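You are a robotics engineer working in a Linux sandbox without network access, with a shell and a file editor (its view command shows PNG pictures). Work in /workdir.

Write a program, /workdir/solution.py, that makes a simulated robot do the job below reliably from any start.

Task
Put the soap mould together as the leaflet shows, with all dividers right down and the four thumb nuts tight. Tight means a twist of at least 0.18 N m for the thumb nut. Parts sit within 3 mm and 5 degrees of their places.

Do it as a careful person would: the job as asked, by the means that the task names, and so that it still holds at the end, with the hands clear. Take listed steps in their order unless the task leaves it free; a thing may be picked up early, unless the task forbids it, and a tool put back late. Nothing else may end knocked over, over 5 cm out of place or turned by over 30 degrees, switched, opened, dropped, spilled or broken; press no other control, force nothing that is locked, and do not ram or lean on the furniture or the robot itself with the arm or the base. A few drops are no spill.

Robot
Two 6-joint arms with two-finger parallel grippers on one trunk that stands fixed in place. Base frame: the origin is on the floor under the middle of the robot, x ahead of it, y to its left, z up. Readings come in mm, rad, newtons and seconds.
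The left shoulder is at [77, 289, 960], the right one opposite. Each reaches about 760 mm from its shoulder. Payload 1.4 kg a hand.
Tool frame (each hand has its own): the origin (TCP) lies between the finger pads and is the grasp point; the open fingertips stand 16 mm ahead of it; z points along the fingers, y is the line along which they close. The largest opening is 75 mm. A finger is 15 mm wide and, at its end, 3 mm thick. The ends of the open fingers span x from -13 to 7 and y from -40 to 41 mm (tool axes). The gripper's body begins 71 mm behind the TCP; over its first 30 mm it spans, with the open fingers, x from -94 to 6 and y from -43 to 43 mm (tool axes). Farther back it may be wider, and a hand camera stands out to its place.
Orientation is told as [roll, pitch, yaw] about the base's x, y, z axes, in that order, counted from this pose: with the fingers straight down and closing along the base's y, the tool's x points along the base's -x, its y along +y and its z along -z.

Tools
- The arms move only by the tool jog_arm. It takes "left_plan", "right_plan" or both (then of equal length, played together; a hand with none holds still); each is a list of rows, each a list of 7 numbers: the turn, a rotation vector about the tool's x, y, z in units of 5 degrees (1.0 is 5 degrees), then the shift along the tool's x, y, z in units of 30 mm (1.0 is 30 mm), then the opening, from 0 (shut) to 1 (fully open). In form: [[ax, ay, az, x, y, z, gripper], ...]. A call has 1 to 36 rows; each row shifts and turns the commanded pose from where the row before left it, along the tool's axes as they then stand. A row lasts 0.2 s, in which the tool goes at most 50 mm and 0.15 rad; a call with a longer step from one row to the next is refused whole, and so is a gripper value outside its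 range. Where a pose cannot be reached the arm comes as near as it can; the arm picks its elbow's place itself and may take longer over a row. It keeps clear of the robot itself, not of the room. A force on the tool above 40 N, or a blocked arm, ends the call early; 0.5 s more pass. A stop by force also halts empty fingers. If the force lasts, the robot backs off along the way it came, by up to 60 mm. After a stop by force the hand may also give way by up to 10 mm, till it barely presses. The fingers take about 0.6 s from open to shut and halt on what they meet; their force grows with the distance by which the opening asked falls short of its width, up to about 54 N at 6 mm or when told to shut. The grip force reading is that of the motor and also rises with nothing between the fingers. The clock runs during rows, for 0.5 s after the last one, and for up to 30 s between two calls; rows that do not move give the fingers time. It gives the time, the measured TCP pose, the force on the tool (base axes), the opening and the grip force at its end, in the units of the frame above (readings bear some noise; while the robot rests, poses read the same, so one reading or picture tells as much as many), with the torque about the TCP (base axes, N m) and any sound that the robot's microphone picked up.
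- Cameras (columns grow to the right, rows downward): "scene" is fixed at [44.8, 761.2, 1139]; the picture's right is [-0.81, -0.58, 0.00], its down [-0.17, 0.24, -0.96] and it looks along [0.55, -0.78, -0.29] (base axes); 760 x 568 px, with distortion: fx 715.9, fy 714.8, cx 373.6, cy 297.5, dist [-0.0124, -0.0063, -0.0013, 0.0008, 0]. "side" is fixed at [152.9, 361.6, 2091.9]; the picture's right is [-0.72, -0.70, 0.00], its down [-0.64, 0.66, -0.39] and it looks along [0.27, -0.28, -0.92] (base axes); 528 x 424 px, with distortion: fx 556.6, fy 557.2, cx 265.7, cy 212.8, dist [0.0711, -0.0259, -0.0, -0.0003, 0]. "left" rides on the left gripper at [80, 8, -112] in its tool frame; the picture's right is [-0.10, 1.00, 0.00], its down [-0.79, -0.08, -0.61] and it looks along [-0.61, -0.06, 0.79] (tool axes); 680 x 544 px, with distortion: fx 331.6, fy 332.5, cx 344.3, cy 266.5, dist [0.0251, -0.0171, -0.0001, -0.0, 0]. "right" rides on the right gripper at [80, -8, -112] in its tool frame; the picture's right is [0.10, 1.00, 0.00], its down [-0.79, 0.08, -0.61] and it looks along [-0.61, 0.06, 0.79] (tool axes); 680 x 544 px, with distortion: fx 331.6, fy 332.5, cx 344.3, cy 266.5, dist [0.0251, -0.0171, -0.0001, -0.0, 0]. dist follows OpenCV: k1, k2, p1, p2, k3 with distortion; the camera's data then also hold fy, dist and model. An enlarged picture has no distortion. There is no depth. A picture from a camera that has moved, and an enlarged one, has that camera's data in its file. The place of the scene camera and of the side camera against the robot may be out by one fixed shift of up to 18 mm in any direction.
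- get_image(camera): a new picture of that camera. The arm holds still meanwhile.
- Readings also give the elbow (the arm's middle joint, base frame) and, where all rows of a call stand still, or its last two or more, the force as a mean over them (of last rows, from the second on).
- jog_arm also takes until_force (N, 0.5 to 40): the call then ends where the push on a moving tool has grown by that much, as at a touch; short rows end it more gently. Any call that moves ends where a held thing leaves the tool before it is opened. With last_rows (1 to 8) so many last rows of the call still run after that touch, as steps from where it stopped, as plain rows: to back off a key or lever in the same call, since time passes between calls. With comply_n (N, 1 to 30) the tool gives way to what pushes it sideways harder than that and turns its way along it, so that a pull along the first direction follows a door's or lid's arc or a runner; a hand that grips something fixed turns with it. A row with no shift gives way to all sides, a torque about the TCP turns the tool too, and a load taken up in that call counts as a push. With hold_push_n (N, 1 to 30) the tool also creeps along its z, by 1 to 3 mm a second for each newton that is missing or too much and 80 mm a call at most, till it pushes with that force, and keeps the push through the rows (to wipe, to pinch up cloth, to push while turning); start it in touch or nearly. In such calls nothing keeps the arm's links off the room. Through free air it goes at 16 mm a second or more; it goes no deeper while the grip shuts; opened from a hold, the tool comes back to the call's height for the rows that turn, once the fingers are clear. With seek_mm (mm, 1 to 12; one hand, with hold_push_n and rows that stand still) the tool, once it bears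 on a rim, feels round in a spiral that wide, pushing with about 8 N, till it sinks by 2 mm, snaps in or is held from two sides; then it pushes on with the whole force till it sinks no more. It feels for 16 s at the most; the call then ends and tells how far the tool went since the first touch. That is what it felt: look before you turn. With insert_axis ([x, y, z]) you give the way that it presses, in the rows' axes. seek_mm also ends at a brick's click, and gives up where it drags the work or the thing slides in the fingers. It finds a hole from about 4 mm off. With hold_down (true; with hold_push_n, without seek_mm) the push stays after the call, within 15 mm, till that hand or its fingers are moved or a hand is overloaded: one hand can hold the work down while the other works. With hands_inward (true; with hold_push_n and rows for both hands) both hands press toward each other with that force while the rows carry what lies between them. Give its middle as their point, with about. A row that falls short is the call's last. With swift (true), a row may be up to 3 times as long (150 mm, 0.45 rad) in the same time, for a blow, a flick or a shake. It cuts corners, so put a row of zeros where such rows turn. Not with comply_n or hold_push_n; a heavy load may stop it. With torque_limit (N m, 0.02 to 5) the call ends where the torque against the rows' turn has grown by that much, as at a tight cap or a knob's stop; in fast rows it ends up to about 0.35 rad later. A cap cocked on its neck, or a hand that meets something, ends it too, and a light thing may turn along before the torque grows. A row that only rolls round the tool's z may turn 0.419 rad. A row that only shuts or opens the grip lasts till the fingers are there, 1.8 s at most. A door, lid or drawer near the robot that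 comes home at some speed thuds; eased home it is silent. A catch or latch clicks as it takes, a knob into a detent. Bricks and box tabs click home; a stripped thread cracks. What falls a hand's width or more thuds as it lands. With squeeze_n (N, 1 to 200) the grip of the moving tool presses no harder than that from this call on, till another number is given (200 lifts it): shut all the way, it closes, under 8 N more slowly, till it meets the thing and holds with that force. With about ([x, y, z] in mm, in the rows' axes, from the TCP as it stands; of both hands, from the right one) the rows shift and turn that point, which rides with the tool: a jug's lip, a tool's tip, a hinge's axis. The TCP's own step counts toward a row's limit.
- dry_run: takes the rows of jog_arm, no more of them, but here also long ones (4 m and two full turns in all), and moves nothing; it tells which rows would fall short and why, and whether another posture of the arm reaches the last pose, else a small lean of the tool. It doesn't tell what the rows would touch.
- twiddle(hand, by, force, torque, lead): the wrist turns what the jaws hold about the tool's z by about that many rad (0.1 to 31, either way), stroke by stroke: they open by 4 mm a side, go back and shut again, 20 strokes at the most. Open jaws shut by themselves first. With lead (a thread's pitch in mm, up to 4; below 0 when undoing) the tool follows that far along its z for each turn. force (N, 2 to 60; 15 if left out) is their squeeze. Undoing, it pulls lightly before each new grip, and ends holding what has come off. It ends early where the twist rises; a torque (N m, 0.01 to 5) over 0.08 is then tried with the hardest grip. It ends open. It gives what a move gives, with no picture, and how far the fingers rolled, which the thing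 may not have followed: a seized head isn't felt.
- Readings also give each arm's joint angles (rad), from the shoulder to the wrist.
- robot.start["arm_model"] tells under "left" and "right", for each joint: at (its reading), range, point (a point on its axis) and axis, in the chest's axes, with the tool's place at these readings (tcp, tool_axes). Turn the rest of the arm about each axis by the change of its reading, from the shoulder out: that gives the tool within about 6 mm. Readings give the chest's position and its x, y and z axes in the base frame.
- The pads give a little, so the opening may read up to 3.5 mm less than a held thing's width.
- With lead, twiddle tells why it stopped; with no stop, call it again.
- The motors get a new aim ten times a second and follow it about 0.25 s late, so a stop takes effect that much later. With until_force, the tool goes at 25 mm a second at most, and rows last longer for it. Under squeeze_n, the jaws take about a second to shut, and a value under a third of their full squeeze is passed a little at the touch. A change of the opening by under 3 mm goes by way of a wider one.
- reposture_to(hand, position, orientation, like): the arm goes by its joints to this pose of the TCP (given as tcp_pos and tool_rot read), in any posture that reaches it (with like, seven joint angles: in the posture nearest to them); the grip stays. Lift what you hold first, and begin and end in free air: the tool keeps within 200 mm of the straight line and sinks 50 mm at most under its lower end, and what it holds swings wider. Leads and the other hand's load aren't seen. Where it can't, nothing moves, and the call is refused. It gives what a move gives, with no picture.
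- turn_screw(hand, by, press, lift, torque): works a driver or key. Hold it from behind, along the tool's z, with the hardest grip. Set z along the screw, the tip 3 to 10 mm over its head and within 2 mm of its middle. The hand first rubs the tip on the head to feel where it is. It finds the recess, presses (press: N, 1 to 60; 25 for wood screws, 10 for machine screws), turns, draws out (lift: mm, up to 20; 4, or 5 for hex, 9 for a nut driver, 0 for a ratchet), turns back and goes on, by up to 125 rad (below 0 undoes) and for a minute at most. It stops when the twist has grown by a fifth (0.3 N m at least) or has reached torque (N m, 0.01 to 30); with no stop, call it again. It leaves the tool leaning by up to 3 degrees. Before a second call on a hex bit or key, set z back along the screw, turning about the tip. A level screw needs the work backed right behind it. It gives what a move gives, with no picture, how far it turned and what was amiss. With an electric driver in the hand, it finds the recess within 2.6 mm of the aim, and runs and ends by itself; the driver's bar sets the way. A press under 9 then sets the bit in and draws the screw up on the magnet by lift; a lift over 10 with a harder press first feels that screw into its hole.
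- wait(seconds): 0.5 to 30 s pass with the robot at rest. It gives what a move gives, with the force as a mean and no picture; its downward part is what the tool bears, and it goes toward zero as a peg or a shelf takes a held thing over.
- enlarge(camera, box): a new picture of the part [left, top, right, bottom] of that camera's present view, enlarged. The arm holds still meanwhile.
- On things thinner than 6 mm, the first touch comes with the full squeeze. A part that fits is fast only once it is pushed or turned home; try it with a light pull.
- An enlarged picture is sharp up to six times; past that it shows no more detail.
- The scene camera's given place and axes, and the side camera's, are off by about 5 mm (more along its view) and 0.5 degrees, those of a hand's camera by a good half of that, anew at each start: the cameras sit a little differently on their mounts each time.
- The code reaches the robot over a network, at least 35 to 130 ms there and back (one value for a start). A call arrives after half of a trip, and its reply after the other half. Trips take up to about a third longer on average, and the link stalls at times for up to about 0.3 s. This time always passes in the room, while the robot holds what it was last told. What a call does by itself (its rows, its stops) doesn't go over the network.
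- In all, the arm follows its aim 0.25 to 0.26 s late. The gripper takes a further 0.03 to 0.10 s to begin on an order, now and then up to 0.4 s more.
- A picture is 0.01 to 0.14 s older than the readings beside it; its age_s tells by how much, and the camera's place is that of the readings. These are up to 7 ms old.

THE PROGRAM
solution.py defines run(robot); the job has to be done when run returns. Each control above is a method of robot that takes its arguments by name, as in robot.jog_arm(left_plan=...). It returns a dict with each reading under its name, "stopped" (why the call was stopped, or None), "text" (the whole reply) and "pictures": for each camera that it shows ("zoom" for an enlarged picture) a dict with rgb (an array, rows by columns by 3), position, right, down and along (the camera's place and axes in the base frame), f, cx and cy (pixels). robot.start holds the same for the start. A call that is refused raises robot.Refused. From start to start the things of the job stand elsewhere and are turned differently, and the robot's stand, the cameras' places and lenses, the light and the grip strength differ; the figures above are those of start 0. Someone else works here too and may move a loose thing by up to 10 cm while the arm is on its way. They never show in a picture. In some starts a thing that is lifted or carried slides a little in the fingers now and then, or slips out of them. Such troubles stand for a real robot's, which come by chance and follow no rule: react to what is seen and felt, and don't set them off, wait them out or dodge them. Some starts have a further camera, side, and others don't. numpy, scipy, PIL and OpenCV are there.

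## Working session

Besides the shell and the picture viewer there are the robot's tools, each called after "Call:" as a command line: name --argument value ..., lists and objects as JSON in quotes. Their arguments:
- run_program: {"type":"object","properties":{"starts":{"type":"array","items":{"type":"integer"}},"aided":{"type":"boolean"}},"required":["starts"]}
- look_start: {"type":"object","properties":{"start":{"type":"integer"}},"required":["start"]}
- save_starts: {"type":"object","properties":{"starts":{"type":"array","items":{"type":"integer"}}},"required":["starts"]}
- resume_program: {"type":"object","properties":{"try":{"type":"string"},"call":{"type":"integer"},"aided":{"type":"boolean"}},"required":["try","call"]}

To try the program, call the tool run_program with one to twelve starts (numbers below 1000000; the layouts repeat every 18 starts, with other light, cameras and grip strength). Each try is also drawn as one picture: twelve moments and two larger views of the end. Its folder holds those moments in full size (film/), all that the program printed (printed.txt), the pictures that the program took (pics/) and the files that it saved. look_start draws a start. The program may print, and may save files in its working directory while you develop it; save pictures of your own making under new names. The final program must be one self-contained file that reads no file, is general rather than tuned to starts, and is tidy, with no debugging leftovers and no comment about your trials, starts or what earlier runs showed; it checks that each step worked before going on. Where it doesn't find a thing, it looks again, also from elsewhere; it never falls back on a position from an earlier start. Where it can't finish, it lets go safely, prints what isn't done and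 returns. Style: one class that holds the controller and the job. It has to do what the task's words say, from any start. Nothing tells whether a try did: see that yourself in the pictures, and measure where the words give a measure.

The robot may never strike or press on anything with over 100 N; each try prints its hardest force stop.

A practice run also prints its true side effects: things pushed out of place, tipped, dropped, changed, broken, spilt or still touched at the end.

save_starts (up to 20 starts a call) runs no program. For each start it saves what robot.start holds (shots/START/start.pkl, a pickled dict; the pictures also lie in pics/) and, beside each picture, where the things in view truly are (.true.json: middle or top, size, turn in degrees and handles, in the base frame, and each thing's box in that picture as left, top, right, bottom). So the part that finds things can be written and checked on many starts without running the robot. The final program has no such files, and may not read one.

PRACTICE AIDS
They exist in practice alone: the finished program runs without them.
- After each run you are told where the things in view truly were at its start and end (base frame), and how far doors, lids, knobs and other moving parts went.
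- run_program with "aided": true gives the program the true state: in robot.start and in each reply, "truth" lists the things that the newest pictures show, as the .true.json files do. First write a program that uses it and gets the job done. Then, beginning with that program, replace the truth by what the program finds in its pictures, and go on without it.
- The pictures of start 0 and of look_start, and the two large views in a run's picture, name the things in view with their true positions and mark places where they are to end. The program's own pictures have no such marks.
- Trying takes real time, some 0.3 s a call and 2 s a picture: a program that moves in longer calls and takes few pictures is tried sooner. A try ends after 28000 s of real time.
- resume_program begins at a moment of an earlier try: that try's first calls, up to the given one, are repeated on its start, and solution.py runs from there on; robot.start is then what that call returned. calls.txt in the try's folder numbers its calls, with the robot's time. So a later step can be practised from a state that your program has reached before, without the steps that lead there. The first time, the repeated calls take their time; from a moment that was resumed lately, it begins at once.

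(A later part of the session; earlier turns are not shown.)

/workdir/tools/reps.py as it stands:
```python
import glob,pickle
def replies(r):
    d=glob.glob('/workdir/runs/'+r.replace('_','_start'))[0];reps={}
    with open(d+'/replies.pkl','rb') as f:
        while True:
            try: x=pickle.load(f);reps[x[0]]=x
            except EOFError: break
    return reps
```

```bash
cd /workdir; cat src/80_planning* src/90_job*
```

```text
    # ------------------------------------------------------------------------ planning

    def opening_for(self, tool, width, cloud):
        """The opening with which the hand can come to this pose and leave it, or None."""
        for gap in (9, 6, 4):
            if all(self.clearance(tool @ frame(-back * Z), width + 2 * gap, cloud) > 2
                   for back in (0, 20, 45)):
                return min(width + 2 * gap, OPENING)
        return None

    def reach(self, arm, tools, rise):
        """The cost of coming down to tool poses from a height and of backing off from them."""
        costs = self.strain(arm, tools, tools @ frame(-45 * Z), shifted(tools, rise * Z))
        return np.where(tools[..., 2, 2] < -0.5, costs, np.inf)

    def placing_costs(self, arm, part, place, tools):
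        """For each hold, the cost of fitting the part in its place and the symmetry it takes."""
        if part.name == 'nut':
            return self.screwing_costs(arm, place, tools)
        goals = self.pose(self.base) @ place @ SYMMETRIES[part.name]
        costs = 1.5 * self.reach(arm, goals[:, None] @ tools, STAGES[part.name][0].lifts.mean() + 20)
        return costs.min(0), goals[costs.argmin(0)]

    def endings(self, part, place):
        """For each arm, the cost of each hold for fitting the part; infinite where it can't."""
        holds, endings = HOLDS[part.name], {}
        for arm in self.arms:
            cloud = self.obstacles(arm, [part], parked=True)
            costs, goals = self.placing_costs(arm, part, place, holds.tools)
            endings[arm] = np.full(len(costs), np.inf)
            for index in cheapest(costs + holds.costs, 200):
                if self.clearance(goals[index] @ holds.tools[index], holds.widths[index] + 12, cloud) > 2:
                    endings[arm][index] = costs[index] + holds.costs[index]
        return endings

    def takes(self, arm, part, onward, count):
        """The best ways to pick the part up, given what each hold costs afterwards."""
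        holds, cloud, found = HOLDS[part.name], self.obstacles(arm, [part], parked=True), {}
        tools = self.pose(part) @ holds.skewed
        costs = self.reach(arm, tools, 36) + holds.skew_costs + onward[:, None]
        costs += (self.in_rack(part) is not None) * (holds.excess > 0) * holds.unsure[:, None]
        for missed in self.misses:
            costs += 1.5 * np.all(abs(tools - missed) < (0.2, 0.2, 0.2, 25), (-1, -2))
        for index, skew in cheapest(costs, 400):
            family, width, excess = holds.families[index], holds.widths[index], holds.excess[index, skew]
            if family not in found and (opening := self.opening_for(tools[index, skew], width + excess, cloud)):
                found[family] = Record(arm=arm, part=part, cost=costs[index, skew], hold=holds.tools[index],
                                       on_part=holds.skewed[index, skew], width=width, excess=excess,
                                       opening=opening, direct=False, origin=self.pose(part), tries=0)
            if len(found) == count:
                break
        return list(found.values())

    def spots(self, part):
        """Free and level poses on the board or the base where the part can wait upright."""
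        cloud, size, poses = self.obstacles(self.left, [part], parked=True), part.shape.size, []
        centres = carry(self.pose(self.board), np.mgrid[-330:331:30, -120:61:30, 0:1].reshape(3, -1).T)
        if all(other.name == 'end' for other in self.kit if other.done):
            on_base = carry(self.pose(self.base), np.mgrid[-70:71:35, -40:41:40, 0:1].reshape(3, -1).T)
            centres = np.vstack([centres, on_base])
        elif part.name == 'nut':
            ledges = np.mgrid[-75:76:25, -86:87:172, 0:1].reshape(3, -1).T
            centres = np.vstack([centres, carry(self.pose(self.base), ledges)])
        feet, around = (corners(-reach, reach)[::2] for reach in (0.35 * size + 4, np.maximum(0.5 * size + 12, 34 * (part.name == 'nut'))))
        for centre in centres:
            near = cloud[np.linalg.norm(cloud - centre, axis=1) < size[0] / 2 + 60]
            for angle in np.radians(np.arange(0, 360, 30 if part.name != 'nut' else 360)):
                pose = self.pose(self.base) @ frame(rotation=turn(Z, angle))
                pose[:3, 3] = centre + size[2] / 2 * Z
                if (np.all(abs(self.floor(carry(pose, feet)) - centre[2]) < 2)
                        and np.all(self.floor(carry(pose, around)) < centre[2] + 2)
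                        and box_distance(carry(inverse(pose), near), part.shape.bounds[None]) > min(14, size[0] / 6)):
                    poses.append(pose)
        return np.array(poses).reshape(-1, 4, 4)

    def releases(self, take):
        """The poses, relative to its upright rest, in which a part may be let go, and their costs.

        A nut that is let go leaning tips onto its foot, or else comes to lie nearer to upright.
        """
        kind, outline, hand = take.part.name, take.part.shape.corners, np.vstack(self.hand_pieces(take.width))
        floor, poses, costs = outline[:, 2].min(), [], []
        for tilt in np.radians(np.arange(-84, 85, 12) if kind == 'nut' else [0]):
            rotation = turn(take.hold[:3, 1], tilt)
            pose = frame((floor - (outline @ rotation[2]).min()) * Z, rotation)
            lean, gap = np.arccos(-(pose @ take.hold)[2, 2].clip(-1, 1)), carry(pose @ take.hold, hand)[:, 2].min() - floor
            poses += list(SYMMETRIES[kind] @ pose)
            costs += [2 * abs(tilt) + REGRIP * (abs(tilt) > 0.45) + 3 * max(0, lean - 0.65) if gap > 0 else np.inf]
        return np.array(poses), np.repeat(costs, len(SYMMETRIES[kind]))

    def stopover(self, take, spots, endings):
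        """The best spot to leave the part for a better hold, as (cost, pose, opening), or None."""
        holds, cloud, options = HOLDS[take.part.name], self.obstacles(take.arm, [take.part], parked=True), []
        releases, extra = self.releases(take)
        poses = spots[:, None] @ releases
        seconds = [(arm, index) for arm in self.arms for index in cheapest(endings[arm], 54)]
        on_ledge = spots[:, 2, 3] > BOARD + PLATE  # from where a tipping nut may fall
        before = self.reach(take.arm, poses @ take.hold, 30) + np.outer(1 + 3 * on_ledge, extra)
        after = np.array([endings[arm][index] + self.reach(arm, spots @ holds.tools[index], 30)
                          for arm, index in seconds] + [np.full(len(spots), np.inf)]).T
        for spot in cheapest(before.min(1) + after.min(1), 50):
            firsts = ((before[spot, k], poses[spot, k], opening) for k in cheapest(before[spot], 8)
                      if (opening := self.opening_for(poses[spot, k] @ take.hold, take.width, cloud)))
            laters = (after[spot, k] for k in cheapest(after[spot], 16) if self.opening_for(
                spots[spot] @ holds.tools[seconds[k][1]], holds.widths[seconds[k][1]], cloud))
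            if (first := next(firsts, None)) and (later := next(laters, None)) is not None:
                options.append((first[0] + later, *first[1:]))
            if len(options) == 3:
                break
        return min(options, key=lambda option: option[0], default=None)

    def meeting(self, take, endings):
        """The best way to pass the part to the other hand, as (cost, pose, its take), or None."""
        holds, giver, taker = HOLDS[take.part.name], take.arm, self.other(take.arm)
        later = np.where(holds.tools[:, 2, 2] < -0.6, REGRIP + 1 + holds.costs, np.inf)
        onward, poses, options = np.minimum(endings[taker], later), MEETINGS @ inverse(take.hold), []
        offers = self.strain(giver, MEETINGS, MEETINGS @ frame(-45 * Z)) + 1 + MEETINGS[:, 2, 2]
        poses, offers = poses[offers < np.inf], offers[offers < np.inf]
        fingers = carry(take.hold, hand_skin(take.width + 6))
        for index in cheapest(onward, 300):
            tool, width = holds.tools[index], holds.widths[index]
            if all(hand_gap(carry(inverse(tool @ frame(-back * Z)), fingers), width + 16) > room
                   for back, room in ((0, 4), (25, 8), (50, 8))):
                costs = offers + self.strain(taker, poses @ tool, poses @ tool @ frame(-50 * Z))
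                for spot in cheapest(costs, 8):
                    if self.arms_apart({giver: poses[spot] @ take.hold, taker: poses[spot] @ tool}):
                        options.append((costs[spot] + onward[index], poses[spot], Record(
                            arm=taker, part=take.part, hold=tool, width=width, excess=0, opening=width + 16,
                            direct=endings[taker][index] <= later[index], origin=None, tries=0)))
                        break
            if len(options) == 6:
                break
        return min(options, key=lambda option: option[0], default=None)

    def arms_apart(self, tools):
        """Whether the arms keep to their sides, and clear of all below, with the hands at these poses."""
        links = [chain(arm.side, joints_for(arm.side, tool))[1][2:5] for arm, tool in tools.items()]
        gap = np.linalg.norm(links[0][:, None] - links[1], axis=2).min()
        sides = sum(arm.side * points[2, 1] for arm, points in zip(tools, links))
        return gap > 170 and sides > 100 and min(points[:, 2].min() for points in links) > BOARD + 140

    def plan(self, parts, place):
        """The best way to pick up one of the parts: for its place, a stop on the way or a handover."""
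        endings, holds = self.endings(parts[0], place), HOLDS[parts[0].name]
        options = [take for part in parts for arm in self.arms
                   for take in self.takes(arm, part, endings[arm], 1)]
        for take in options:
            take.direct = True
        for part in parts:
            if min([take.cost for take in options], default=np.inf) > REGRIP:
                spots = self.spots(part)
                for take in [take for arm in self.arms
                             for take in self.takes(arm, part, np.where(holds.upright, REGRIP + holds.costs / 2, np.inf), 5)]:
                    stop = self.stopover(take, spots, endings)
                    take.cost += stop[0] if stop else np.inf
                    options.append(take)
        if all(take.cost == np.inf for take in options):
            for take in [take for part in parts for arm in self.arms
                         for take in self.takes(arm, part, REGRIP + holds.costs / 3, 10)]:
                meeting = self.meeting(take, endings)
                take.cost += meeting[0] if meeting else np.inf
                options.append(take)
        best = min(options, key=lambda take: take.cost, default=None)
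        return best if best and best.cost < np.inf else None

    # ------------------------------------------------------------------------ the job

    def install(self, arm, place, goal):
        part = arm.holding
        watchers = self.engage(arm, place, goal)
        if part.name != 'nut':
            return self.seat(arm, watchers)
        self.park(self.other(arm))
        self.attach(part, self.base)
        arm.holding = None
        self.grip(arm, NUT_OPENING)
        self.save('onstud')
        if self.screwer(part, arm)[0] is arm:
            self.screw(arm, part)
        else:
            self.withdraw(arm, NUT_OPENING)

    def deliver(self, arm, place):
        """Brings the held part to its place, or to where it can be taken with a better hold."""
        part, take = arm.holding, arm.take
        take.hold, take.tries = inverse(part.T), take.tries + 1
        cost, goal = self.placing_costs(arm, part, place, take.hold[None])
        if take.direct and cost[0] < np.inf and take.tries < 4:
            return self.install(arm, place, goal[0])
        self.park(self.other(arm))
        part.place, endings = None, self.endings(part, place)
        if take.tries < 6 and (stop := self.stopover(take, self.spots(part), endings)):
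            return self.set_down(arm, *stop[1:])
        if take.tries < 8 and (meeting := self.meeting(take, endings)):
            return self.hand_over(arm, *meeting[1:])
        return self.put_back(arm)

    def put_back(self, arm):
        """Lays the held part on a free spot, or where it came from, and lets go."""
        part, cloud = arm.holding, self.obstacles(arm, parked=True)
        self.park(self.other(arm))
        spots, hold = (self.spots(part)[:, None] @ SYMMETRIES[part.name]).reshape(-1, 4, 4), inverse(part.T)
        if arm.take.origin is not None:
            spots = np.vstack([spots, arm.take.origin[None]])
        for index in cheapest(self.reach(arm, spots @ hold, 30), 60):
            opening = self.opening_for(spots[index] @ hold, arm.width, cloud)
            if opening:
                return self.set_down(arm, spots[index], opening)
        raise Setback('there is no room for the %s' % part.name)

    def next_place(self):
        """The kind of part that the leaflet asks for next and its place, or None."""
        for kind, places in PLACES.items():
            free = [place for place in places if not any(part.done and part.place is place for part in self.kit)]
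            if free:
                order = np.array([-0.1, -1 if kind == 'nut' else 1, 0])
                return kind, min(free, key=lambda place: carry(self.pose(self.base), place[:3, 3]) @ order)
        return None

    def search(self):
        """Looks again, each time from other outlooks, for whatever is missing or in doubt."""
        for part in self.kit:
            if part.doubted and not part.done:
                part.known = part.doubted = False
        self.survey(SEARCHES[self.searches % len(SEARCHES)])
        self.searches += 1
        self.show()

    def audit(self):
        """Looks the finished mould over with both hands; tells whether all is still in its place."""
        for arm in self.arms:
            arm.opening = 0
        self.travel_both({arm: OUTLOOKS[0] for arm in self.arms})
        bounds = carry(self.pose(self.base), self.base.shape.corners)
        self.loosen(self.base, [3, 3, 0, 0, 0, 0.02])
        seen = [self.look(arm, bounds, self.mould()).seen for arm in self.arms]
        self.note('audit', [[(part.name[:2], round(s[0], 2), s[1]) for part, s in each.items()] for each in seen])
        for part in self.kit:
            if all(each[part][0] < 0.3 < 0.6 < each[self.base][0] and each[part][1] > 12 for each in seen):
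                part.known, part.done, part.place = False, False, None
        return all(part.done for part in self.kit)

    def advance(self):
        """Does the next thing that the job asks for; tells whether there was one."""
        if self.next_place() is None:
            return not self.audit()
        kind, place = self.next_place()
        parts = [part for part in self.kit if part.name == kind and part.known and not part.done]
        missing = [part for part in self.kit if not part.done and (part.doubted or not part.known)
                   and (part.name != 'nut' or kind == 'nut')]
        holder = next((arm for arm in self.arms if arm.holding), None)
        started = [part for part in parts if kind == 'nut' and part.place is not None]
        if holder and self.base.known and holder.holding.name == kind:
            self.deliver(holder, place)
        elif holder:
            self.put_back(holder)
        elif not (self.base.known and self.board.known and parts) or missing and self.searches < 1 + (kind == 'end'):
            if self.searches > 5:
                raise Setback('the %s cannot be found' % (kind if self.board.known else 'base'))
            self.search()
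        elif self.base_astray():
            self.draw_base()
        elif started:
            self.screw(self.return_to_nut(started[0]), started[0])
        else:
            take = self.plan(parts, place)
            if take is None:
                for part in parts:
                    part.doubted, self.searches = True, 0
                raise Setback('the %s cannot be reached' % kind)
            self.note('plan', kind, take.arm, take.direct, round(take.cost, 1), round(take.excess, 1), (take.hold @ [0, 0, 8, 1])[:3], np.arcsin(take.hold[0, 2]))
            self.pick(take)
            self.searches = 0
        return True

    def recover(self):
        """Gets the hands free of the work and of each other after a setback, and notes what they have lost."""
        self.drop_views()
        for arm in sorted(self.arms, key=lambda arm: -arm.T[2, 3]):
            part, other = arm.holding, self.other(arm)
            if part and abs(arm.width - arm.take.width) > 3 + arm.take.excess * (arm.width > arm.take.width):
                self.restart(part, self.pose(part))
                part.known, part.place, arm.holding = False, None, None
            with contextlib.suppress(Setback):
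                if not arm.holding and arm.opening == 0 and arm.width > 2:
                    self.grip(arm, min(arm.width + 12, OPENING))
                if arm.T[2, 3] < BOARD + 120:
                    self.rise(arm, min(60, BOARD + 130 - arm.T[2, 3]))
                elif not arm.holding and self.clearance(arm.T, arm.width, self.berth(other, other.q)) < 20:
                    self.line(arm, shifted(arm.T, 50 * arm.side * Y + 15 * Z), 20)
                if arm.holding:
                    self.grip(arm, 0, 200)

    def run(self):
        setbacks = 0
        while setbacks < PATIENCE:
            try:
                if not self.advance():
                    break
                self.save('step')
            except (Setback, self.robot.Refused) as setback:
                print('Setback:', setback)
                self.note('SETBACK', setback)
                setbacks += 1
                with contextlib.suppress(Setback, self.robot.Refused):
                    self.recover()
                self.save('setback')
        self.finish()

    def finish(self):
        """Lets go of everything, takes the hands away and tells what isn't done."""
        for arm in self.arms:
            with contextlib.suppress(Setback, self.robot.Refused):
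                if arm.holding:
                    self.put_back(arm)
        with contextlib.suppress(Setback, self.robot.Refused):
            self.recover()
            self.park(*self.arms)
        undone = [part.name for part in self.kit if not part.done]
        print('Not in place: ' + ', '.join(undone) if undone else 'The mould is assembled and its nuts are tight.')


def run(robot):
    MouldAssembler(robot).run()
```

```bash
cd /workdir; cat src/50_motion* src/70_base*
```

```text
    # ------------------------------------------------------------------------ moving

    def joints(self, arm, pose):
        """The joint readings at which the hand truly has this pose, or comes within a few mm of it."""
        pose = shifted(pose, -arm.errors[24:])
        inward = unit(arm.links[1] - carry(pose, -WRIST_TO_TCP))
        for short in range(0, 13, 2):
            q = joints_for(arm.side, shifted(pose, short * inward))
            q = q - self.bend(arm, q, arm.slack) @ arm.errors
            if np.all((q > LOWEST) & (q < HIGHEST)):
                return q
        raise Setback('a pose is out of the reach of the %s arm' % arm.name)

    def strain(self, arm, *tools):
        """How near poses, or arrays of them, bring the arm to its limits; infinite beyond."""
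        q = joints_for(arm.side, shifted(np.array(tools), -arm.errors[24:])) - (arm.true_q - arm.q)
        margin = np.minimum(q - LOWEST, HIGHEST - q).min((0, -1))
        return np.where(margin > 0.07, 6 * np.maximum(0, 0.3 - margin), np.inf)

    def send(self, aims, **options):
        """Plays joint aims, given for one arm or both, as rows; raises Setback at a stop."""
        rows = {arm: [] for arm in aims}
        for targets in zip(*aims.values()):
            steps = [step_between(chain(arm.side, arm.aim)[0], chain(arm.side, target)[0])
                     for arm, target in zip(aims, targets)]
            count = 1 + int((np.linalg.norm(np.reshape(steps, (-1, 2, 3)), axis=2) / LONGEST_ROW).max())
            for arm, target in zip(aims, targets):
                poses = [chain(arm.side, q)[0] for q in np.linspace(arm.aim, target, count + 1)]
                for step in map(step_between, poses, poses[1:]):
                    rows[arm].append([*(np.degrees(step[3:]) / 5).tolist(), *(step[:3] / 30).tolist(),
                                      float(arm.opening / OPENING)])
                arm.aim = target
        for first in range(0, len(rows[arm]), 36):
            try:
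                self.read(self.robot.jog_arm(**{arm.name + '_plan': rows[arm][first:first + 36]
                                                for arm in aims}, **options))
                lines = self.reply['text'].splitlines()
                trouble = self.reply['stopped'] or next((line for line in lines if 'out of reach' in line), '')
            except self.robot.Refused as refusal:
                trouble = str(refusal)
            if trouble:
                for arm in self.arms:
                    self.regain(arm)
                raise Stop(trouble)

    @staticmethod
    def slack_aim(arm):
        """The aim at which the arm stays where it is and pushes nowhere."""
        return arm.q + arm.lag.mean(0) * friction_scale(arm.side, arm.q)

    def regain(self, arm):
        """Sets the arm's aim anew after a call that left it unknown."""
        aim = self.slack_aim(arm)
        pose = chain(arm.side, aim)[0]
        angles = Rotation.from_matrix(pose[:3, :3] @ DOWN).as_euler('xyz')
        with contextlib.suppress(self.robot.Refused):
            self.read(self.robot.reposture_to(hand=arm.name, position=pose[:3, 3].tolist(),
                                              orientation=angles.tolist()))
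        arm.aim = aim

    def bias(self, arm, force=np.zeros(3), point=None):
        """What the aims must lead by to bear the load and to push with a force at a point."""
        pose, points, axes = chain(arm.side, arm.q)
        if arm.holding:
            point = carry(pose, arm.holding.T[:3, 3]) if point is None else point
            force = force + WEIGHTS[arm.holding.name] * Z
        torques = jacobian(points, axes, pose[:3, 3] if point is None else point)[:3].T @ force
        return torques / STIFFNESS

    def lead(self, arm, path, force):
        """The aims that make the joints follow a path in spite of their friction."""
        anchor, arm.ways, aims = arm.q, np.zeros(6), []
        for q in path:
            moved = abs(q - anchor) > STEP
            arm.ways = np.where(moved, np.sign(q - anchor), arm.ways)
            anchor = np.where(moved, q, anchor)
            lag = np.select([arm.ways > 0, arm.ways < 0], arm.lag, arm.lag.mean(0))
            aims.append(q + lag * friction_scale(arm.side, q))
        return np.array(aims) + self.bias(arm, force)

    def follow(self, paths, learn=0.0, force=np.zeros(3), pause=False, **options):
        """Takes one arm or both along paths of joint readings; learns their lag in free air.

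        With pause, the fingers first get the time to reach their opening.
        """
        starts, count = {arm: arm.q for arm in paths}, max(map(len, paths.values())) + 1
        self.send({arm: [*[arm.aim] * pause, *self.lead(arm, [*path, *[path[-1]] * (count - len(path))], force)]
                   for arm, path in paths.items()}, **options)
        for arm, path in paths.items():
            self.note('follow', arm, path, starts[arm], learn)
            change = learn * np.clip(path[-1] - arm.q, -0.015, 0.015) * [arm.ways > 0, arm.ways < 0]
            arm.lag = np.clip(arm.lag + change, LAG - 0.016, LAG + 0.016)

    def descent(self, arm, goal, speed, last_speed):
        """The joint path down to a pose, in mm a row, that gets right above it early on."""
        drop = arm.T[2, 3] - goal[2, 3]
        count = int(2 * abs(drop) / (speed + last_speed)) + 3
        shares = np.cumsum(np.linspace(speed, last_speed, count))
        above = shifted(goal, drop * Z)
        return [self.joints(arm, shifted(between(arm.T, above, min(1, 3 * share)), -share * drop * Z))
                for share in shares / shares[-1]]

    def straight(self, arm, goal, speed):
        """The joint path for a straight way at a top speed in mm a row."""
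        step, swings = step_between(arm.T, goal), (self.joints(arm, goal) - arm.q) * LEVERS
        length = max(map(np.linalg.norm, (step[:3], 250 * step[3:], 0.65 * swings)))
        return [self.joints(arm, between(arm.T, goal, share)) for share in eased(1.5 * length / speed)]

    def line(self, arm, goal, speed=10, **options):
        self.follow({arm: self.straight(arm, goal, speed)}, **options)

    def grip(self, arm, opening, squeeze=None):
        """Works the fingers while the arm rests slack where it is."""
        arm.opening, aim = opening, self.slack_aim(arm)
        for _ in range(5 if squeeze and squeeze < 8 else 1):  # a light squeeze shuts slowly
            width = arm.width
            self.send({arm: [aim] * 2}, **({'squeeze_n': squeeze} if squeeze else {}))
            if abs(width - arm.width) < 0.5:
                break

    def shove(self, arm, by):
        """Shifts the aim from where it was, without any correction for friction or a miss."""
        pose, points, axes = chain(arm.side, arm.aim)
        change = np.linalg.solve(jacobian(points, axes, pose[:3, 3]), np.r_[by, 0, 0, 0])
        self.send({arm: arm.aim + np.outer([0.25, 0.5, 0.75, 1, 1], change)})

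    # ------------------------------------------------------------------------ keeping clear

    def obstacles(self, arm, without=(), parked=False):
        """Points on everything that this arm has to keep clear of, the other one perhaps parked."""
        clouds = [carry(self.pose(part), part.shape.skin) for part in self.parts
                  if part.known and part is not arm.holding and part not in without]
        if self.board.known:
            clouds.append(carry(self.pose(self.board), LEAFLET))
        other = self.other(arm)
        return np.vstack([*clouds, self.berth(other, PARKED[other.name] if parked else other.q)])

    def berth(self, arm, q):
        """Points around an arm at these readings; the robot lets the other one come no nearer."""
        pose, links = self.hand_at(arm, q), chain(arm.side, q)[1]
        hand = [box_skin(piece.min(0) - room, piece.max(0) + room, 20)
                for piece in self.hand_pieces(arm.width) for room in [15 if piece[:, 2].max() > -60 else 35]]
        centres = np.linspace(links[2:4], links[3:5], 8).reshape(-1, 1, 3)
        return np.vstack([carry(pose, np.vstack(hand)), *(centres + 60 * unit(corners(-Z - X - Y, X + Y + Z)))])

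    def clearance(self, pose, width, cloud, load=None):
        """The gap between a hand, with a load given as (shape, pose in the hand), and the room."""
        local = carry(inverse(pose), cloud)
        gaps, outline = [hand_gap(local, width)], np.vstack(self.hand_pieces(width))
        if load:
            gaps.append(box_distance(carry(inverse(load[1]), local), load[0].bounds[None]))
            outline = np.vstack([outline, carry(load[1], load[0].corners)])
        outline = carry(pose, outline)
        gaps.append((outline[:, 2] - self.floor(outline)).min() + 1.5)
        return min(*gaps, self.wall_gap(pose, outline))

    def wall_gap(self, pose, outline):
        """How far a hand's outline, and the motor that stands out at the wrist, are from the wall."""
        wrist = carry(pose, -WRIST_TO_TCP)
        motor = wrist + 75 * unit((wrist - self.right.links[0]) * [1, 1, 0])
        aside, _, height = carry(inverse(self.pose(self.board)), np.vstack([outline, motor])).T
        gap = min((np.where(height > 150, SILL, WALL) - aside).min(), SILL - 43 - aside[-1])
        return gap if self.board.known else np.inf

    def hand_at(self, arm, q):
        return shifted(chain(arm.side, q + arm.true_q - arm.q)[0], arm.errors[24:])

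    def route(self, arm, goal):
        """A joint path to these readings, raised as far as it takes to pass over everything."""
        cloud, width = self.obstacles(arm), max(arm.width, arm.opening)
        load = arm.holding and (arm.holding.shape, arm.holding.T)
        least = [self.clearance(self.hand_at(arm, q), width, cloud, load) - 2 for q in (arm.q, goal)]
        for room, slope in ((18, 1 / 6), (12, 1 / 12), (8, 1 / 30)):
            routes = []
            for detour in DETOURS:
                stops = np.clip([arm.q, *(detour + [arm.q, goal]), goal], LOWEST + 0.02, HIGHEST - 0.02)
                marks = np.cumsum(np.r_[0, 1e-3 + np.linalg.norm(np.diff(stops, axis=0) * LEVERS, axis=1)])
                way, worst = interp1d(marks, stops, axis=0), 99
                for gone in np.arange(10, marks[-1], 18):
                    needed = min(room, least[0] + slope * gone, least[1] + slope * (marks[-1] - gone))
                    worst = min(worst, self.clearance(self.hand_at(arm, way(gone)), width, cloud, load) - needed)
                    if worst < -room / 3:
                        break
                routes.append((worst, way(eased(1.5 * marks[-1] / 42 + 1) * marks[-1])))
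                worst, path = max(routes, key=lambda route: route[0])
                if worst > (0 if len(routes) < len(RAISINGS) else -room / 3):
                    return path
        raise Setback('there is no free way for the %s arm' % arm.name)

    def travel(self, arm, pose):
        self.travel_both({arm: self.joints(arm, pose)})

    def travel_both(self, goals):
        """Takes the arms to joint readings, both at once unless one has to make way first."""
        while goals:
            paths = {}
            for arm, goal in goals.items():
                with contextlib.suppress(Setback):
                    paths[arm] = self.route(arm, goal)
            if not paths:
                raise Setback('there is no free way for the %s arm' % arm.name)
            self.follow(paths)
            for arm in paths:
                if abs(goals.pop(arm) - arm.q).max() > 0.06:
                    self.regain(arm)
                    self.follow({arm: self.route(arm, paths[arm][-1])})

    def other(self, arm):
        return self.left if arm is self.right else self.right
    # ------------------------------------------------------------------------ drawing the base near

    def base_astray(self):
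        """Whether the bare base stands too far off, or too askew, for both arms to work on it."""
        aside, back, _ = self.relative(self.base, self.board)[:3, 3]
        askew = wrapped(heading(self.relative(self.base, self.board)), np.pi)
        return not any(part.done for part in self.kit) and self.drawings < 3 and (
            abs(aside) > 45 or abs(back + self.base_inset()) > 15 or abs(askew) > 0.12)

    def base_inset(self):
        """How far from the board's middle toward the robot the base should stand."""
        return np.clip(self.pose(self.board)[0, 3] - 400, 20, 75)

    def base_ways(self):
        """Ways to slide the base to where both arms reach it, as lists of its poses, best first."""
        board, start, ways = self.pose(self.board), self.pose(self.base), []
        cloud = np.vstack([carry(self.pose(part), part.shape.skin) for part in self.parts
                           if part.known and part is not self.base and not part.done]
                          + [carry(board, LEAFLET)])
        cloud = cloud[cloud[:, 2] < BOARD + 40]
        outline = np.array([[(-140, -100, -99), (140, 100, 99)]])
        for aside, half in itertools.product(range(-30, 31, 10), (0, np.pi)):
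            goal = board @ frame((aside, -self.base_inset(), PLATE), turn(Z, half))
            swing = wrapped(heading(goal) - heading(start))
            if abs(swing) < 2:
                count = 1.5 * max(np.linalg.norm(goal[:3, 3] - start[:3, 3]), 146 * abs(swing)) / 12
                poses = [frame(start[:3, 3] + share * (goal[:3, 3] - start[:3, 3]),
                               turn(Z, share * swing) @ start[:3, :3]) for share in eased(count)]
                gaps = [min(15, box_distance(carry(inverse(pose), cloud), outline)) for pose in poses]
                ways.append((abs(goal[1, 3]) / 5 + abs(swing) - min(gaps) - gaps[-1], poses))
        return [poses for _, poses in sorted(ways, key=lambda way: way[0])]

    def stud_way(self, arm, stud, poses, cloud):
        """The hand's poses that hold a stud while the base takes the given poses, or None."""
        tips = [carry(pose, [*stud, STUD_TOP - 10]) for pose in [self.pose(self.base), *poses]]
        outward = tips[0] - arm.links[0]
        for lean in np.radians((0, 10, 20, 30, 40)):
            rotation = turn(Z, np.arctan2(outward[1], outward[0])) @ turn(Y, -lean) @ DOWN
            tools = [frame(tip - 6 * rotation[:, 2], rotation) for tip in tips]
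            above = tools[0] @ frame(-45 * Z)
            if (self.strain(arm, above, *tools) < 1.2
                    and all(self.clearance(tool, 20, cloud) > 5 for tool in tools[::4])):
                return Record(cost=lean, tools=tools, above=above, stud=stud)
        return None

    def draw_base(self):
        """Slides the base near and square, with each hand on one of its studs."""
        self.drawings += 1
        clouds = {arm: self.obstacles(arm, [self.base], parked=True) for arm in self.arms}
        for poses in self.base_ways():
            ways = [[self.stud_way(arm, stud, poses, clouds[arm]) for stud in STUDS] for arm in self.arms]
            pairs = [(left, right) for left, right in itertools.product(*ways) if left and right
                     and min(a[1, 3] - b[1, 3] for a, b in zip(left.tools, right.tools)) > 150]
            if pairs:
                break
        else:
            raise Setback('the base cannot be reached')
        pair = dict(zip(self.arms, min(pairs, key=lambda pair: pair[0].cost + pair[1].cost)))
        on_base = {arm: inverse(self.pose(self.base)) @ way.tools[0] for arm, way in pair.items()}
        for arm in self.arms:
            arm.opening = 26
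            self.travel(arm, pair[arm].above)
            if self.look(arm).seen[self.base][0] < 0.5:
                self.base.known = False
                raise Setback('the base is not where it was')
        for arm in self.arms:
            self.line(arm, self.pose(self.base) @ on_base[arm])
            arm.opening = 0
        self.send({arm: [arm.aim] * 2 for arm in self.arms}, squeeze_n=18)
        self.note('studs', self.left.width, self.right.width)
        held = all(2 < arm.width < 8 for arm in self.arms)
        if held:
            studs = {arm: inverse(arm.T) @ self.pose(self.base) @ [*pair[arm].stud, 0, 1] for arm in self.arms}
            paths = {arm: [self.joints(arm, tool) for tool in pair[arm].tools[1:]] for arm in self.arms}
            self.follow(paths)
            self.send({arm: np.linspace(arm.aim, arm.aim + np.clip(paths[arm][-1] - arm.q, -0.06, 0.06), 4)
                       for arm in self.arms})
            left, right = (arm.T[:3, :3] @ studs[arm][:3] + arm.T[:3, 3] for arm in self.arms)
            seen, modelled = left - right, pair[self.left].stud - pair[self.right].stud
            rotation = turn(Z, np.arctan2(seen[1], seen[0]) - np.arctan2(modelled[1], modelled[0]))
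            centre = (left + right) / 2 - rotation[:, :2] @ (pair[self.left].stud + pair[self.right].stud) / 2
            self.put(self.base, self.ground, frame([*centre[:2], self.pose(self.base)[2, 3]], rotation),
                     [4, 4, 0.3, 0.001, 0.001, 0.03])
        for arm in self.arms:
            arm.opening = 26
        self.send({arm: [self.slack_aim(arm)] * 2 for arm in self.arms})
        for arm in self.arms:
            self.rise(arm, 40)
        for arm in self.arms:
            self.look(arm)
```

```bash
cd /workdir; cat tools/t47.py | head -40; for r in 021 022 024; do python3 tools/t47.py $r 5 2>&1 | cut -c1-220 | head -70; done
```

```text
import sys,glob;sys.path.insert(0,'/workdir/tools')
from reps import replies
import numpy as np
for d in sorted(glob.glob('/workdir/runs/%s_start*'%sys.argv[1])):
    r=d.split('/')[-1].replace('start','');R=replies(r);L=open(d+'/log.txt').read().split('\n')
    ns=[n for n,x in R.items() if x[2].get('squeeze_n')==int(sys.argv[2]) and R[n+1][2].get('squeeze_n')!=int(sys.argv[2])]
    for n in ns:
        plan=[l for l in L if ' plan ' in l and int(l.split()[0])<n][-1].split()
        h='left' if 'left_plan' in R[n][2] else 'right'
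        print(r,n,' '.join(plan[3:8]),plan[-1][:5],np.round(R[n][3][h+'_tcp_pos']).astype(int),'roll/pitch',np.round(R[n][3][h+'_tool_rot'][:2],2),'elbow',R[n][3][h+'_joint angles'][3])
        print('     ',' | '.join('%s w%.1f F%s%s'%(np.round(np.subtract(R[k][3][h+'_tcp_pos'],R[n][3][h+'_tcp_pos'])).astype(int),R[k][3][h+'_gripper_width'],np.round(R[k][3][h+'_force']).astype(int),'STOP'*bool(R[k][3]['stopped'])) for k in range(n,n+6) if R[k][1]=='jog_arm'))
021_18 83 side left True 4.5 -0.20943951023931956 -0.20 [589 380 784] roll/pitch [-0.2   0.23] elbow 0.808
      [0 0 0] w15.3 F[5 1 0] | [-3 -9 28] w13.9 F[10  4 -3] | [-2 38 31] w13.6 F[-14  -8   0] | [-14  29  62] w13.6 F[16  4 -2] | [-14  28  63] w11.6 F[-6 -1 -1] | [ -19 -189  105] w11.3 F[-8 22 14]
021_31 73 side left True 3.7 -0.10471975511965978 -0.62 [586 326 777] roll/pitch [ 0.11 -0.62] elbow 0.747
      [0 0 0] w13.8 F[6 2 1] | [-2 -4 16] w13.5 F[ 5  1 -6] | [-1  8 20] w13.4 F[-14 -12  -4] | [-7  1 41] w13.4 F[17  0 -6] | [-4 -1 41] w11.4 F[-3 -1  0] | [ -48 -261   83] w11.3 F[-11   4   0]
021_33 86 side left True 3.3 -0.10471975511965978 -0.41 [582 387 778] roll/pitch [ 0.13 -0.4 ] elbow 0.805
      [0 0 0] w13.8 F[ 0 -1  0] | [ 0 -2  9] w13.8 F[16  5 -6] | [-1 32 17] w13.5 F[-15  -8   0] | [-4 31 39] w12.0 F[-14  -3  -2] | [-3 31 39] w11.2 F[7 2 0] | [ -55 -310   83] w11.2 F[-5  2  0]
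022_36 103 side left True 4.7 3.2 -0.41 [591 321 786] roll/pitch [-0.21  0.44] elbow 0.799
      [0 0 0] w15.3 F[-4 -1  1] | [  0 -10  26] w0.0 F[1 0 0]STOP | [ 3 -8 90] w0.0 F[ 1  0 -4] | [-259 -192  258] w0.0 F[ 6 -3  3]
022_36 131 side left False 4.8 1.5 0.209 [590 314 778] roll/pitch [-0.08 -0.19] elbow 0.817
      [0 0 0] w13.3 F[1 0 0] | [ 0 -4  7] w12.9 F[-14   3  -4] | [ 0 36 17] w13.3 F[ 2 -3 -4] | [-1 51 19] w12.9 F[-1 -4 -5] | [-5 48 18] w11.6 F[3 0 0] | [-3 49 59] w11.2 F[ 0  0 -4]
022_36 177 side left True 2.8 5.2 0.209 [641 322 775] roll/pitch [-0.27 -0.19] elbow 0.756
      [0 0 0] w17.7 F[0 0 0] | [-2 -5 16] w13.6 F[-2  0  0]STOP | [-3 -5 52] w11.6 F[-9  0  1]STOP
022_36 209 side left True 2.6 5.2 0.209 [641 318 776] roll/pitch [-0.28 -0.19] elbow 0.794
      [0 0 0] w17.7 F[ 1 -1  0] | [-6 -6 22] w1.0 F[4 0 0]STOP | [ 5 -6 84] w0.0 F[1 0 2] | [-260 -127  184] w0.0 F[ 8 -3  2]
022_36 233 side left True 2.6 5.2 0.209 [641 324 778] roll/pitch [-0.27 -0.19] elbow 0.757
      [0 0 0] w17.3 F[-8  0  1] | [-2 -8 17] w12.9 F[-1  1 -5] | [-3 52 17] w12.9 F[-4 -2  0] | [-4 51 17] w11.6 F[2 0 0] | [-16  54  26] w11.6 F[ -6   1 -12] | [-159 -232  102] w10.9 F[14 -3  1]
022_49 120 side left True 1.7 1.5 0.209 [588 300 780] roll/pitch [-0.1  -0.22] elbow 0.883
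      [0 0 0] w13.2 F[-2  0  0] | [ 0 -4  6] w12.9 F[-13   4  -4] | [-3 44 19] w12.6 F[15 -2 -3] | [-3 50 24] w12.6 F[12 -4 -1] | [-5 48 23] w11.4 F[-2  0 -1] | [-5 48 63] w11.4 F[ 0  0 -5]
024_54 115 side left True 5.2 3.2 -0.62 [590 380 781] roll/pitch [ 0.23 -0.64] elbow 0.653
      [0 0 0] w15.5 F[-2 -1  1] | [-2 -8 22] w14.8 F[ 9  4 -3] | [-1 37 34] w13.3 F[-3 -4  1] | [-3 68 37] w0.0 F[4 1 1]STOP
024_54 142 side left True 5.2 5.2 -0.20 [589 428 780] roll/pitch [-0.3   0.22] elbow 0.826
      [0 0 0] w18.1 F[-5 -2  0] | [-3 -6 18] w12.6 F[-5 -2  0]STOP | [-8 -7 72] w0.0 F[ 1  1 -4] | [ 38 -41  36] w40.0 F[2 2 3]
024_54 153 side left True 5.9 9.9 -0.20 [648 378 780] roll/pitch [-0.51  0.21] elbow 0.901
      [0 0 0] w21.5 F[2 1 1] | [-2 -5 10] w16.3 F[4 1 1]STOP | [ -3 -11  24] w0.0 F[0 0 1]STOP
024_54 183 side left False 5.2 1.5 0.0 [589 314 779] roll/pitch [-0.08  0.01] elbow 0.757
      [0 0 0] w13.7 F[2 0 0] | [ 2 10 26] w12.9 F[-13  -4  -2] | [  1 -35  21] w12.6 F[16  6 -3] | [  0 -53  23] w12.6 F[16  5 -1] | [  0 -52  22] w11.5 F[3 0 0] | [  0 -49  39] w11.1 F[ 2  1 -6]
024_59 136 side left True 3.0 3.2 0.0 [602 266 779] roll/pitch [-0.19 -0.03] elbow 0.97
      [0 0 0] w15.3 F[-2 -1  0] | [ 0 10 30] w14.3 F[-12  -3   1] | [ 2 -9 22] w14.8 F[14  8 -3] | [  1 -53  28] w14.7 F[13  2 -2] | [  0 -52  27] w12.2 F[-4  1  0] | [ -6 -48  48] w11.6 F[ 3  2 -8]
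024_67 118 side left True 4.3 3.2 0.209 [587 355 781] roll/pitch [-0.2  0.2] elbow 0.951
      [0 0 0] w15.3 F[2 0 0] | [-1 -8 31] w14.6 F[13  4 -2] | [-1 48 33] w11.8 F[-13  -5   1] | [ 0 51 33] w11.8 F[-16  -8   0] | [ 0 49 34] w11.1 F[10  3  0] | [-1 48 68] w11.1 F[-1  0 -5]
024_69 119 side left True 4.1 5.2 0.209 [582 437 783] roll/pitch [-0.32  0.19] elbow 0.92
      [0 0 0] w17.1 F[-5 -2  0] | [ 0 -9 31] w16.2 F[11  6 -2] | [ 2 34 38] w0.0 F[0 0 2]STOP | [-1 33 84] w0.0 F[-12  -6  -2]
```

```bash
cd /workdir; cat dev/common.py dev/full.py dev/nuts.py; cat tools/off.py | head -60; ls tools | tr '\n' ' '; ls
```

```text
import pickle, os, time, traceback, sys
np.set_printoptions(suppress=True, linewidth=220, precision=2, legacy='1.25')
class Tap:
    """counts calls"""
    def __init__(s, robot, n=0): s.r=robot; s.n=n; s.start=robot.start; s.Refused=robot.Refused; s.log=[]
    def __getattr__(s, k):
        f=getattr(s.r,k)
        def g(**a):
            r=f(**a); s.n+=1; pickle.dump((s.n,k,a,{x:y for x,y in r.items() if x!='pictures'}),REPLIES);REPLIES.flush(); s.t=r.get('time_s',getattr(s,'t',0))
            if 'leant' in r['text'] or 'sound' in r['text'] or 'heard' in r['text']:
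                for l in r['text'].split('\n'):
                    if 'leant' in l or 'sound' in l or 'heard' in l: L('   !!',s.n,l[:200])
            return r
        return g
FOLLOWS=[];REPLIES=open('replies.pkl','wb') if os.path.exists('calls.txt') or 'runs' in os.getcwd() else None
LOG=open('log.txt','w')
def L(*a): print(*a,file=LOG,flush=True)
def overlay(a,v,sc=1):
    im=v.rgb[:,:,::-1].copy();so=a.solids()
    for b in [p for p in a.parts if p.known]:
        s=a.edges_in(v,b,so)
        if s is None: continue
        for p,t,k in zip(s.spots,s.tangents,s.bold): cv2.line(im,tuple(((p-t)*16).astype(int).tolist()),tuple(((p+t)*16).astype(int).tolist()),(0,255,0) if k else(255,0,255),1,cv2.LINE_AA,4)
    return im
class Dev(MouldAssembler):
    def note(self, what, *a):
        n=self.robot.n;t=self.reply['time_s']
        if what=='look':
            arm,v,how=a;cv2.imwrite('o%04d_%s.jpg'%(n,arm.name[0]),overlay(self,v),[1,88])
            L(n,t,'look',arm.name,' '.join('%s %.2f/%d'%(p.name[:2],*s) for p,s in v.seen.items() if s[1]>12 and (s[0]<.75 or p.parent in self.arms or p is self.base)),*(['SHAKEN']+[x.name for x in how[0]] if how[0] else []),*(['SLID',how[2]] if how[1] else []))
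        elif what=='follow':
            arm,path,start,learn=a;last=path[-1]-path[len(path)//2]
            FOLLOWS.append(dict(n=n,side=arm.side,path=np.array(path),start=start,q=arm.q,aim=arm.aim,lag=arm.lag.copy(),learn=learn,hold=arm.holding and arm.holding.name))
            try: d=chain(arm.side,path[-1])[0][:3,3]-chain(arm.side,arm.q)[0][:3,3]
            except: d=0
            L(n,t,'  go',arm.name[0],len(path),np.round((path[-1]-arm.q)*1e3).astype(int),np.round(last*1e3).astype(int),d.round(1))
        else: L(n,t,what,*[getattr(x,'name',x) if isinstance(x,Record) else x for x in a])
    def save(self, tag=''):
        d={k:v for k,v in vars(self).items() if k not in('robot','reply')}
        def enc(x):
            return x
        class P(pickle.Pickler):
            def persistent_id(s,o):
                if o is Record: return 'R'
                for k,sh in SHAPES.items():
                    if o is sh: return 'S'+k
        with open('state%04d.pkl'%self.robot.n,'wb') as f: P(f).dump(d)
        pickle.dump(FOLLOWS,open('follows.pkl','wb'));L(self.robot.n,'saved',tag)
    @classmethod
    def load(cls, robot, path):
        class U(pickle.Unpickler):
            def persistent_load(s,k): return Record if k=='R' else SHAPES[k[1:]]
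        a=cls.__new__(cls);vars(a).update(U(open(path,'rb')).load());a.robot=Tap(robot,int(path[-8:-4]));a.reply=robot.start
        for p in a.kit:
            if p.place is not None: p.place=min(PLACES[p.name],key=lambda q:abs(q-p.place).sum())
        for p in a.parts: vars(p).setdefault('doubted',False)
        vars(a).setdefault('misses',[]);vars(a).setdefault('searches',0);vars(a).setdefault('drawings',0)
        if 0: a.intended=min(sum(PLACES.values(),[]),key=lambda q:abs(q-a.intended).sum())
        if 'left_tcp_pos' in robot.start: a.read(robot.start)
        return a
    def show(self):
        for p in self.parts:
            T=self.pose(p);L('  ',p.name,p.known,T[:3,3].round(1),np.degrees(Rotation.from_matrix(T[:3,:3]).as_euler('xyz')).round(1),round(getattr(p,'evidence',0),1),'DONE'*bool(p.done))
def steps(a,until,limit=3):
    bad=0
    while bad<limit and not until(a):
        try:
            if not a.advance(): break
            a.save('step')
        except Setback as e:
            L('SETBACK',e);print('setback',a.robot.n,e);bad+=1;a.save('setback')
    a.show();print('calls',a.robot.n)
PATIENCE=12
class Capped(Dev):
    def advance(self):
        if self.reply['time_s']>2700: L('TIME CAP');return False
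        return super().advance()
def run(robot):
    a=Capped(Tap(robot))
    try: a.run()
    except Exception:
        L(traceback.format_exc());print(traceback.format_exc()[-900:])
    a.show();print('calls',a.robot.n)
PATIENCE=5
class Nuts(Dev):
    def next_place(self):
        if not self.base.known or not any(p.done for p in self.kit): return super().next_place()
        end=next(p for p in self.kit if p.done and p.name=='end')
        free=[q for q in PLACES['nut'] if q[0,3]*end.place[0,3]>0 and not any(p.done and p.place is q for p in self.kit)]
        return ('nut',min(free,key=lambda q:carry(self.pose(self.base),q[:3,3])[0])) if free else None
    def plan(self,parts,place):
        if parts[0].name=='nut' and not any(p.done for p in self.kit if p.name=='nut'):
            if len(parts)<4 and not getattr(self,'more',0): self.more=1;self.search();parts=[p for p in self.kit if p.name=='nut' and p.known]
            self.first=getattr(self,'first',None) or min(parts,key=lambda p:self.pose(p)[1,3])
            if self.first in parts: parts=[self.first]
        return super().plan(parts,place)
    def audit(self):
        super().audit();return True
    def advance(self):
        if self.reply['time_s']>1000: L('TIME CAP');return False
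        return super().advance()
def run(robot):
    a=Nuts(Tap(robot))
    try: a.run()
    except Exception:
        L(traceback.format_exc());print(traceback.format_exc()[-900:])
    a.show();print('calls',a.robot.n)
# offline helpers
import sys;sys.path.insert(0,'/workdir/tools')
from core import *
import pickle,json,glob,time
np.set_printoptions(suppress=True,linewidth=200,precision=2)
KIND={'mould base':'base','mould end':'end','mould side':'side','long divider':'long divider','short divider':'short divider','thumb nut':'nut','mould kit board':'board'}
def truth(s):
    th={}
    for f in glob.glob(f'/workdir/shots/{s%18}/pics/*.true.json'):
        for t in json.load(open(f))['things']: th[(t['name'],tuple(t['centre']))]=t
    out=[]
    for k in sorted(th):
        t=th[k]
        if t['name'] not in KIND: continue
        kind=KIND[t['name']];p=np.array(t['centre']);p[2]={'base':761.5,'board':746}.get(kind,p[2])
        out.append((kind,frame(p,turn(Z,np.radians(t['yaw'])+np.pi*(kind in('end','side')))),t['tilt']))
    return sorted(out,key=lambda t:(t[0]!='board',t[0]!='base'))
def pic(f):
    j=json.load(open(f[:-4]+'.json'));j['rgb']=cv2.imread(f)[:,:,::-1].copy();return j
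def survey(s):
    run=sorted(glob.glob(f'/workdir/runs/0[01][09]_start{s}/log.pkl'))[-1][:-8]
    L=pickle.load(open(run+'/log.pkl','rb'));fs=sorted(glob.glob(run+'/pics/*zoom.png'));out=[]
    for e in L:
        if e['kind']=='jog': last=e['r']
        else: out.append((e['cam'],last,pic(fs.pop(0))))
    return Record(start=pickle.load(open(f'/workdir/shots/{s}/start.pkl','rb'))),out
def draw(a,v,sc=1,parts=None,mask=True):
    im=cv2.resize(v.rgb[:,:,::-1],None,fx=sc,fy=sc,interpolation=cv2.INTER_CUBIC if sc>1 else cv2.INTER_AREA);so=a.solids()
    for b in parts or [p for p in a.parts if p.known]:
        s=a.edges_in(v,b,so)
        if s is None: continue
        for p,t,k in zip((s.spots+.5)*sc-.5,s.tangents,s.bold): cv2.line(im,tuple(((p-t)*16).astype(int).tolist()),tuple(((p+t)*16).astype(int).tolist()),(0,255,0) if k else(255,0,255),1,cv2.LINE_AA,4)
    if mask: cv2.drawContours(im,[(c*sc).astype(int) for c in cv2.findContours(v.blocked,cv2.RETR_LIST,cv2.CHAIN_APPROX_SIMPLE)[0]],-1,(0,0,255),1)
    return im
def sheet(ims,cols,out):
    h=max(i.shape[0] for i in ims);w=max(i.shape[1] for i in ims);M=np.zeros((-(-len(ims)//cols)*h,cols*w,3),np.uint8)
    for k,i in enumerate(ims): r,c=divmod(k,cols);M[r*h:r*h+i.shape[0],c*w:c*w+i.shape[1]]=i
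    cv2.imwrite(out,M)
P0.json all.sh all2.sh an6.py base.py calib.py calsolve.py core.py ctx.py drift.py ed.py fing.py geo5.py geo6.py kin.py lag.py mont.py names.py off.py plan18.py plot.py rep.py replay.py reps.py sumlog.py t1.py t10.py t11.py t12.py t13.py t14.py t15.py t16.py t17.py t18.py t19.py t2.py t20.py t21.py t22.py t23.py t24.py t25.py t26.py t3.py t30.py t31.py t32.py t33.py t34.py t35.py t36.py t37.py t4.py t40.py t41.py t42.py t43.py t44.py t45.py t46.py t47.py t48.py t49.py t5.py t50.py t51.py t52.py t53.py t54.py t55.py t56.py t6.py t60.py t61.py t62.py t63.py t64.py t65.py t66.py t7.py t8.py t9.py vis0.py wall.py NOTES.md
bak
build.py
cal004.pkl
col.pkl
dev
pics
runs
shots
solution.py
src
start0
state
tools
v
```

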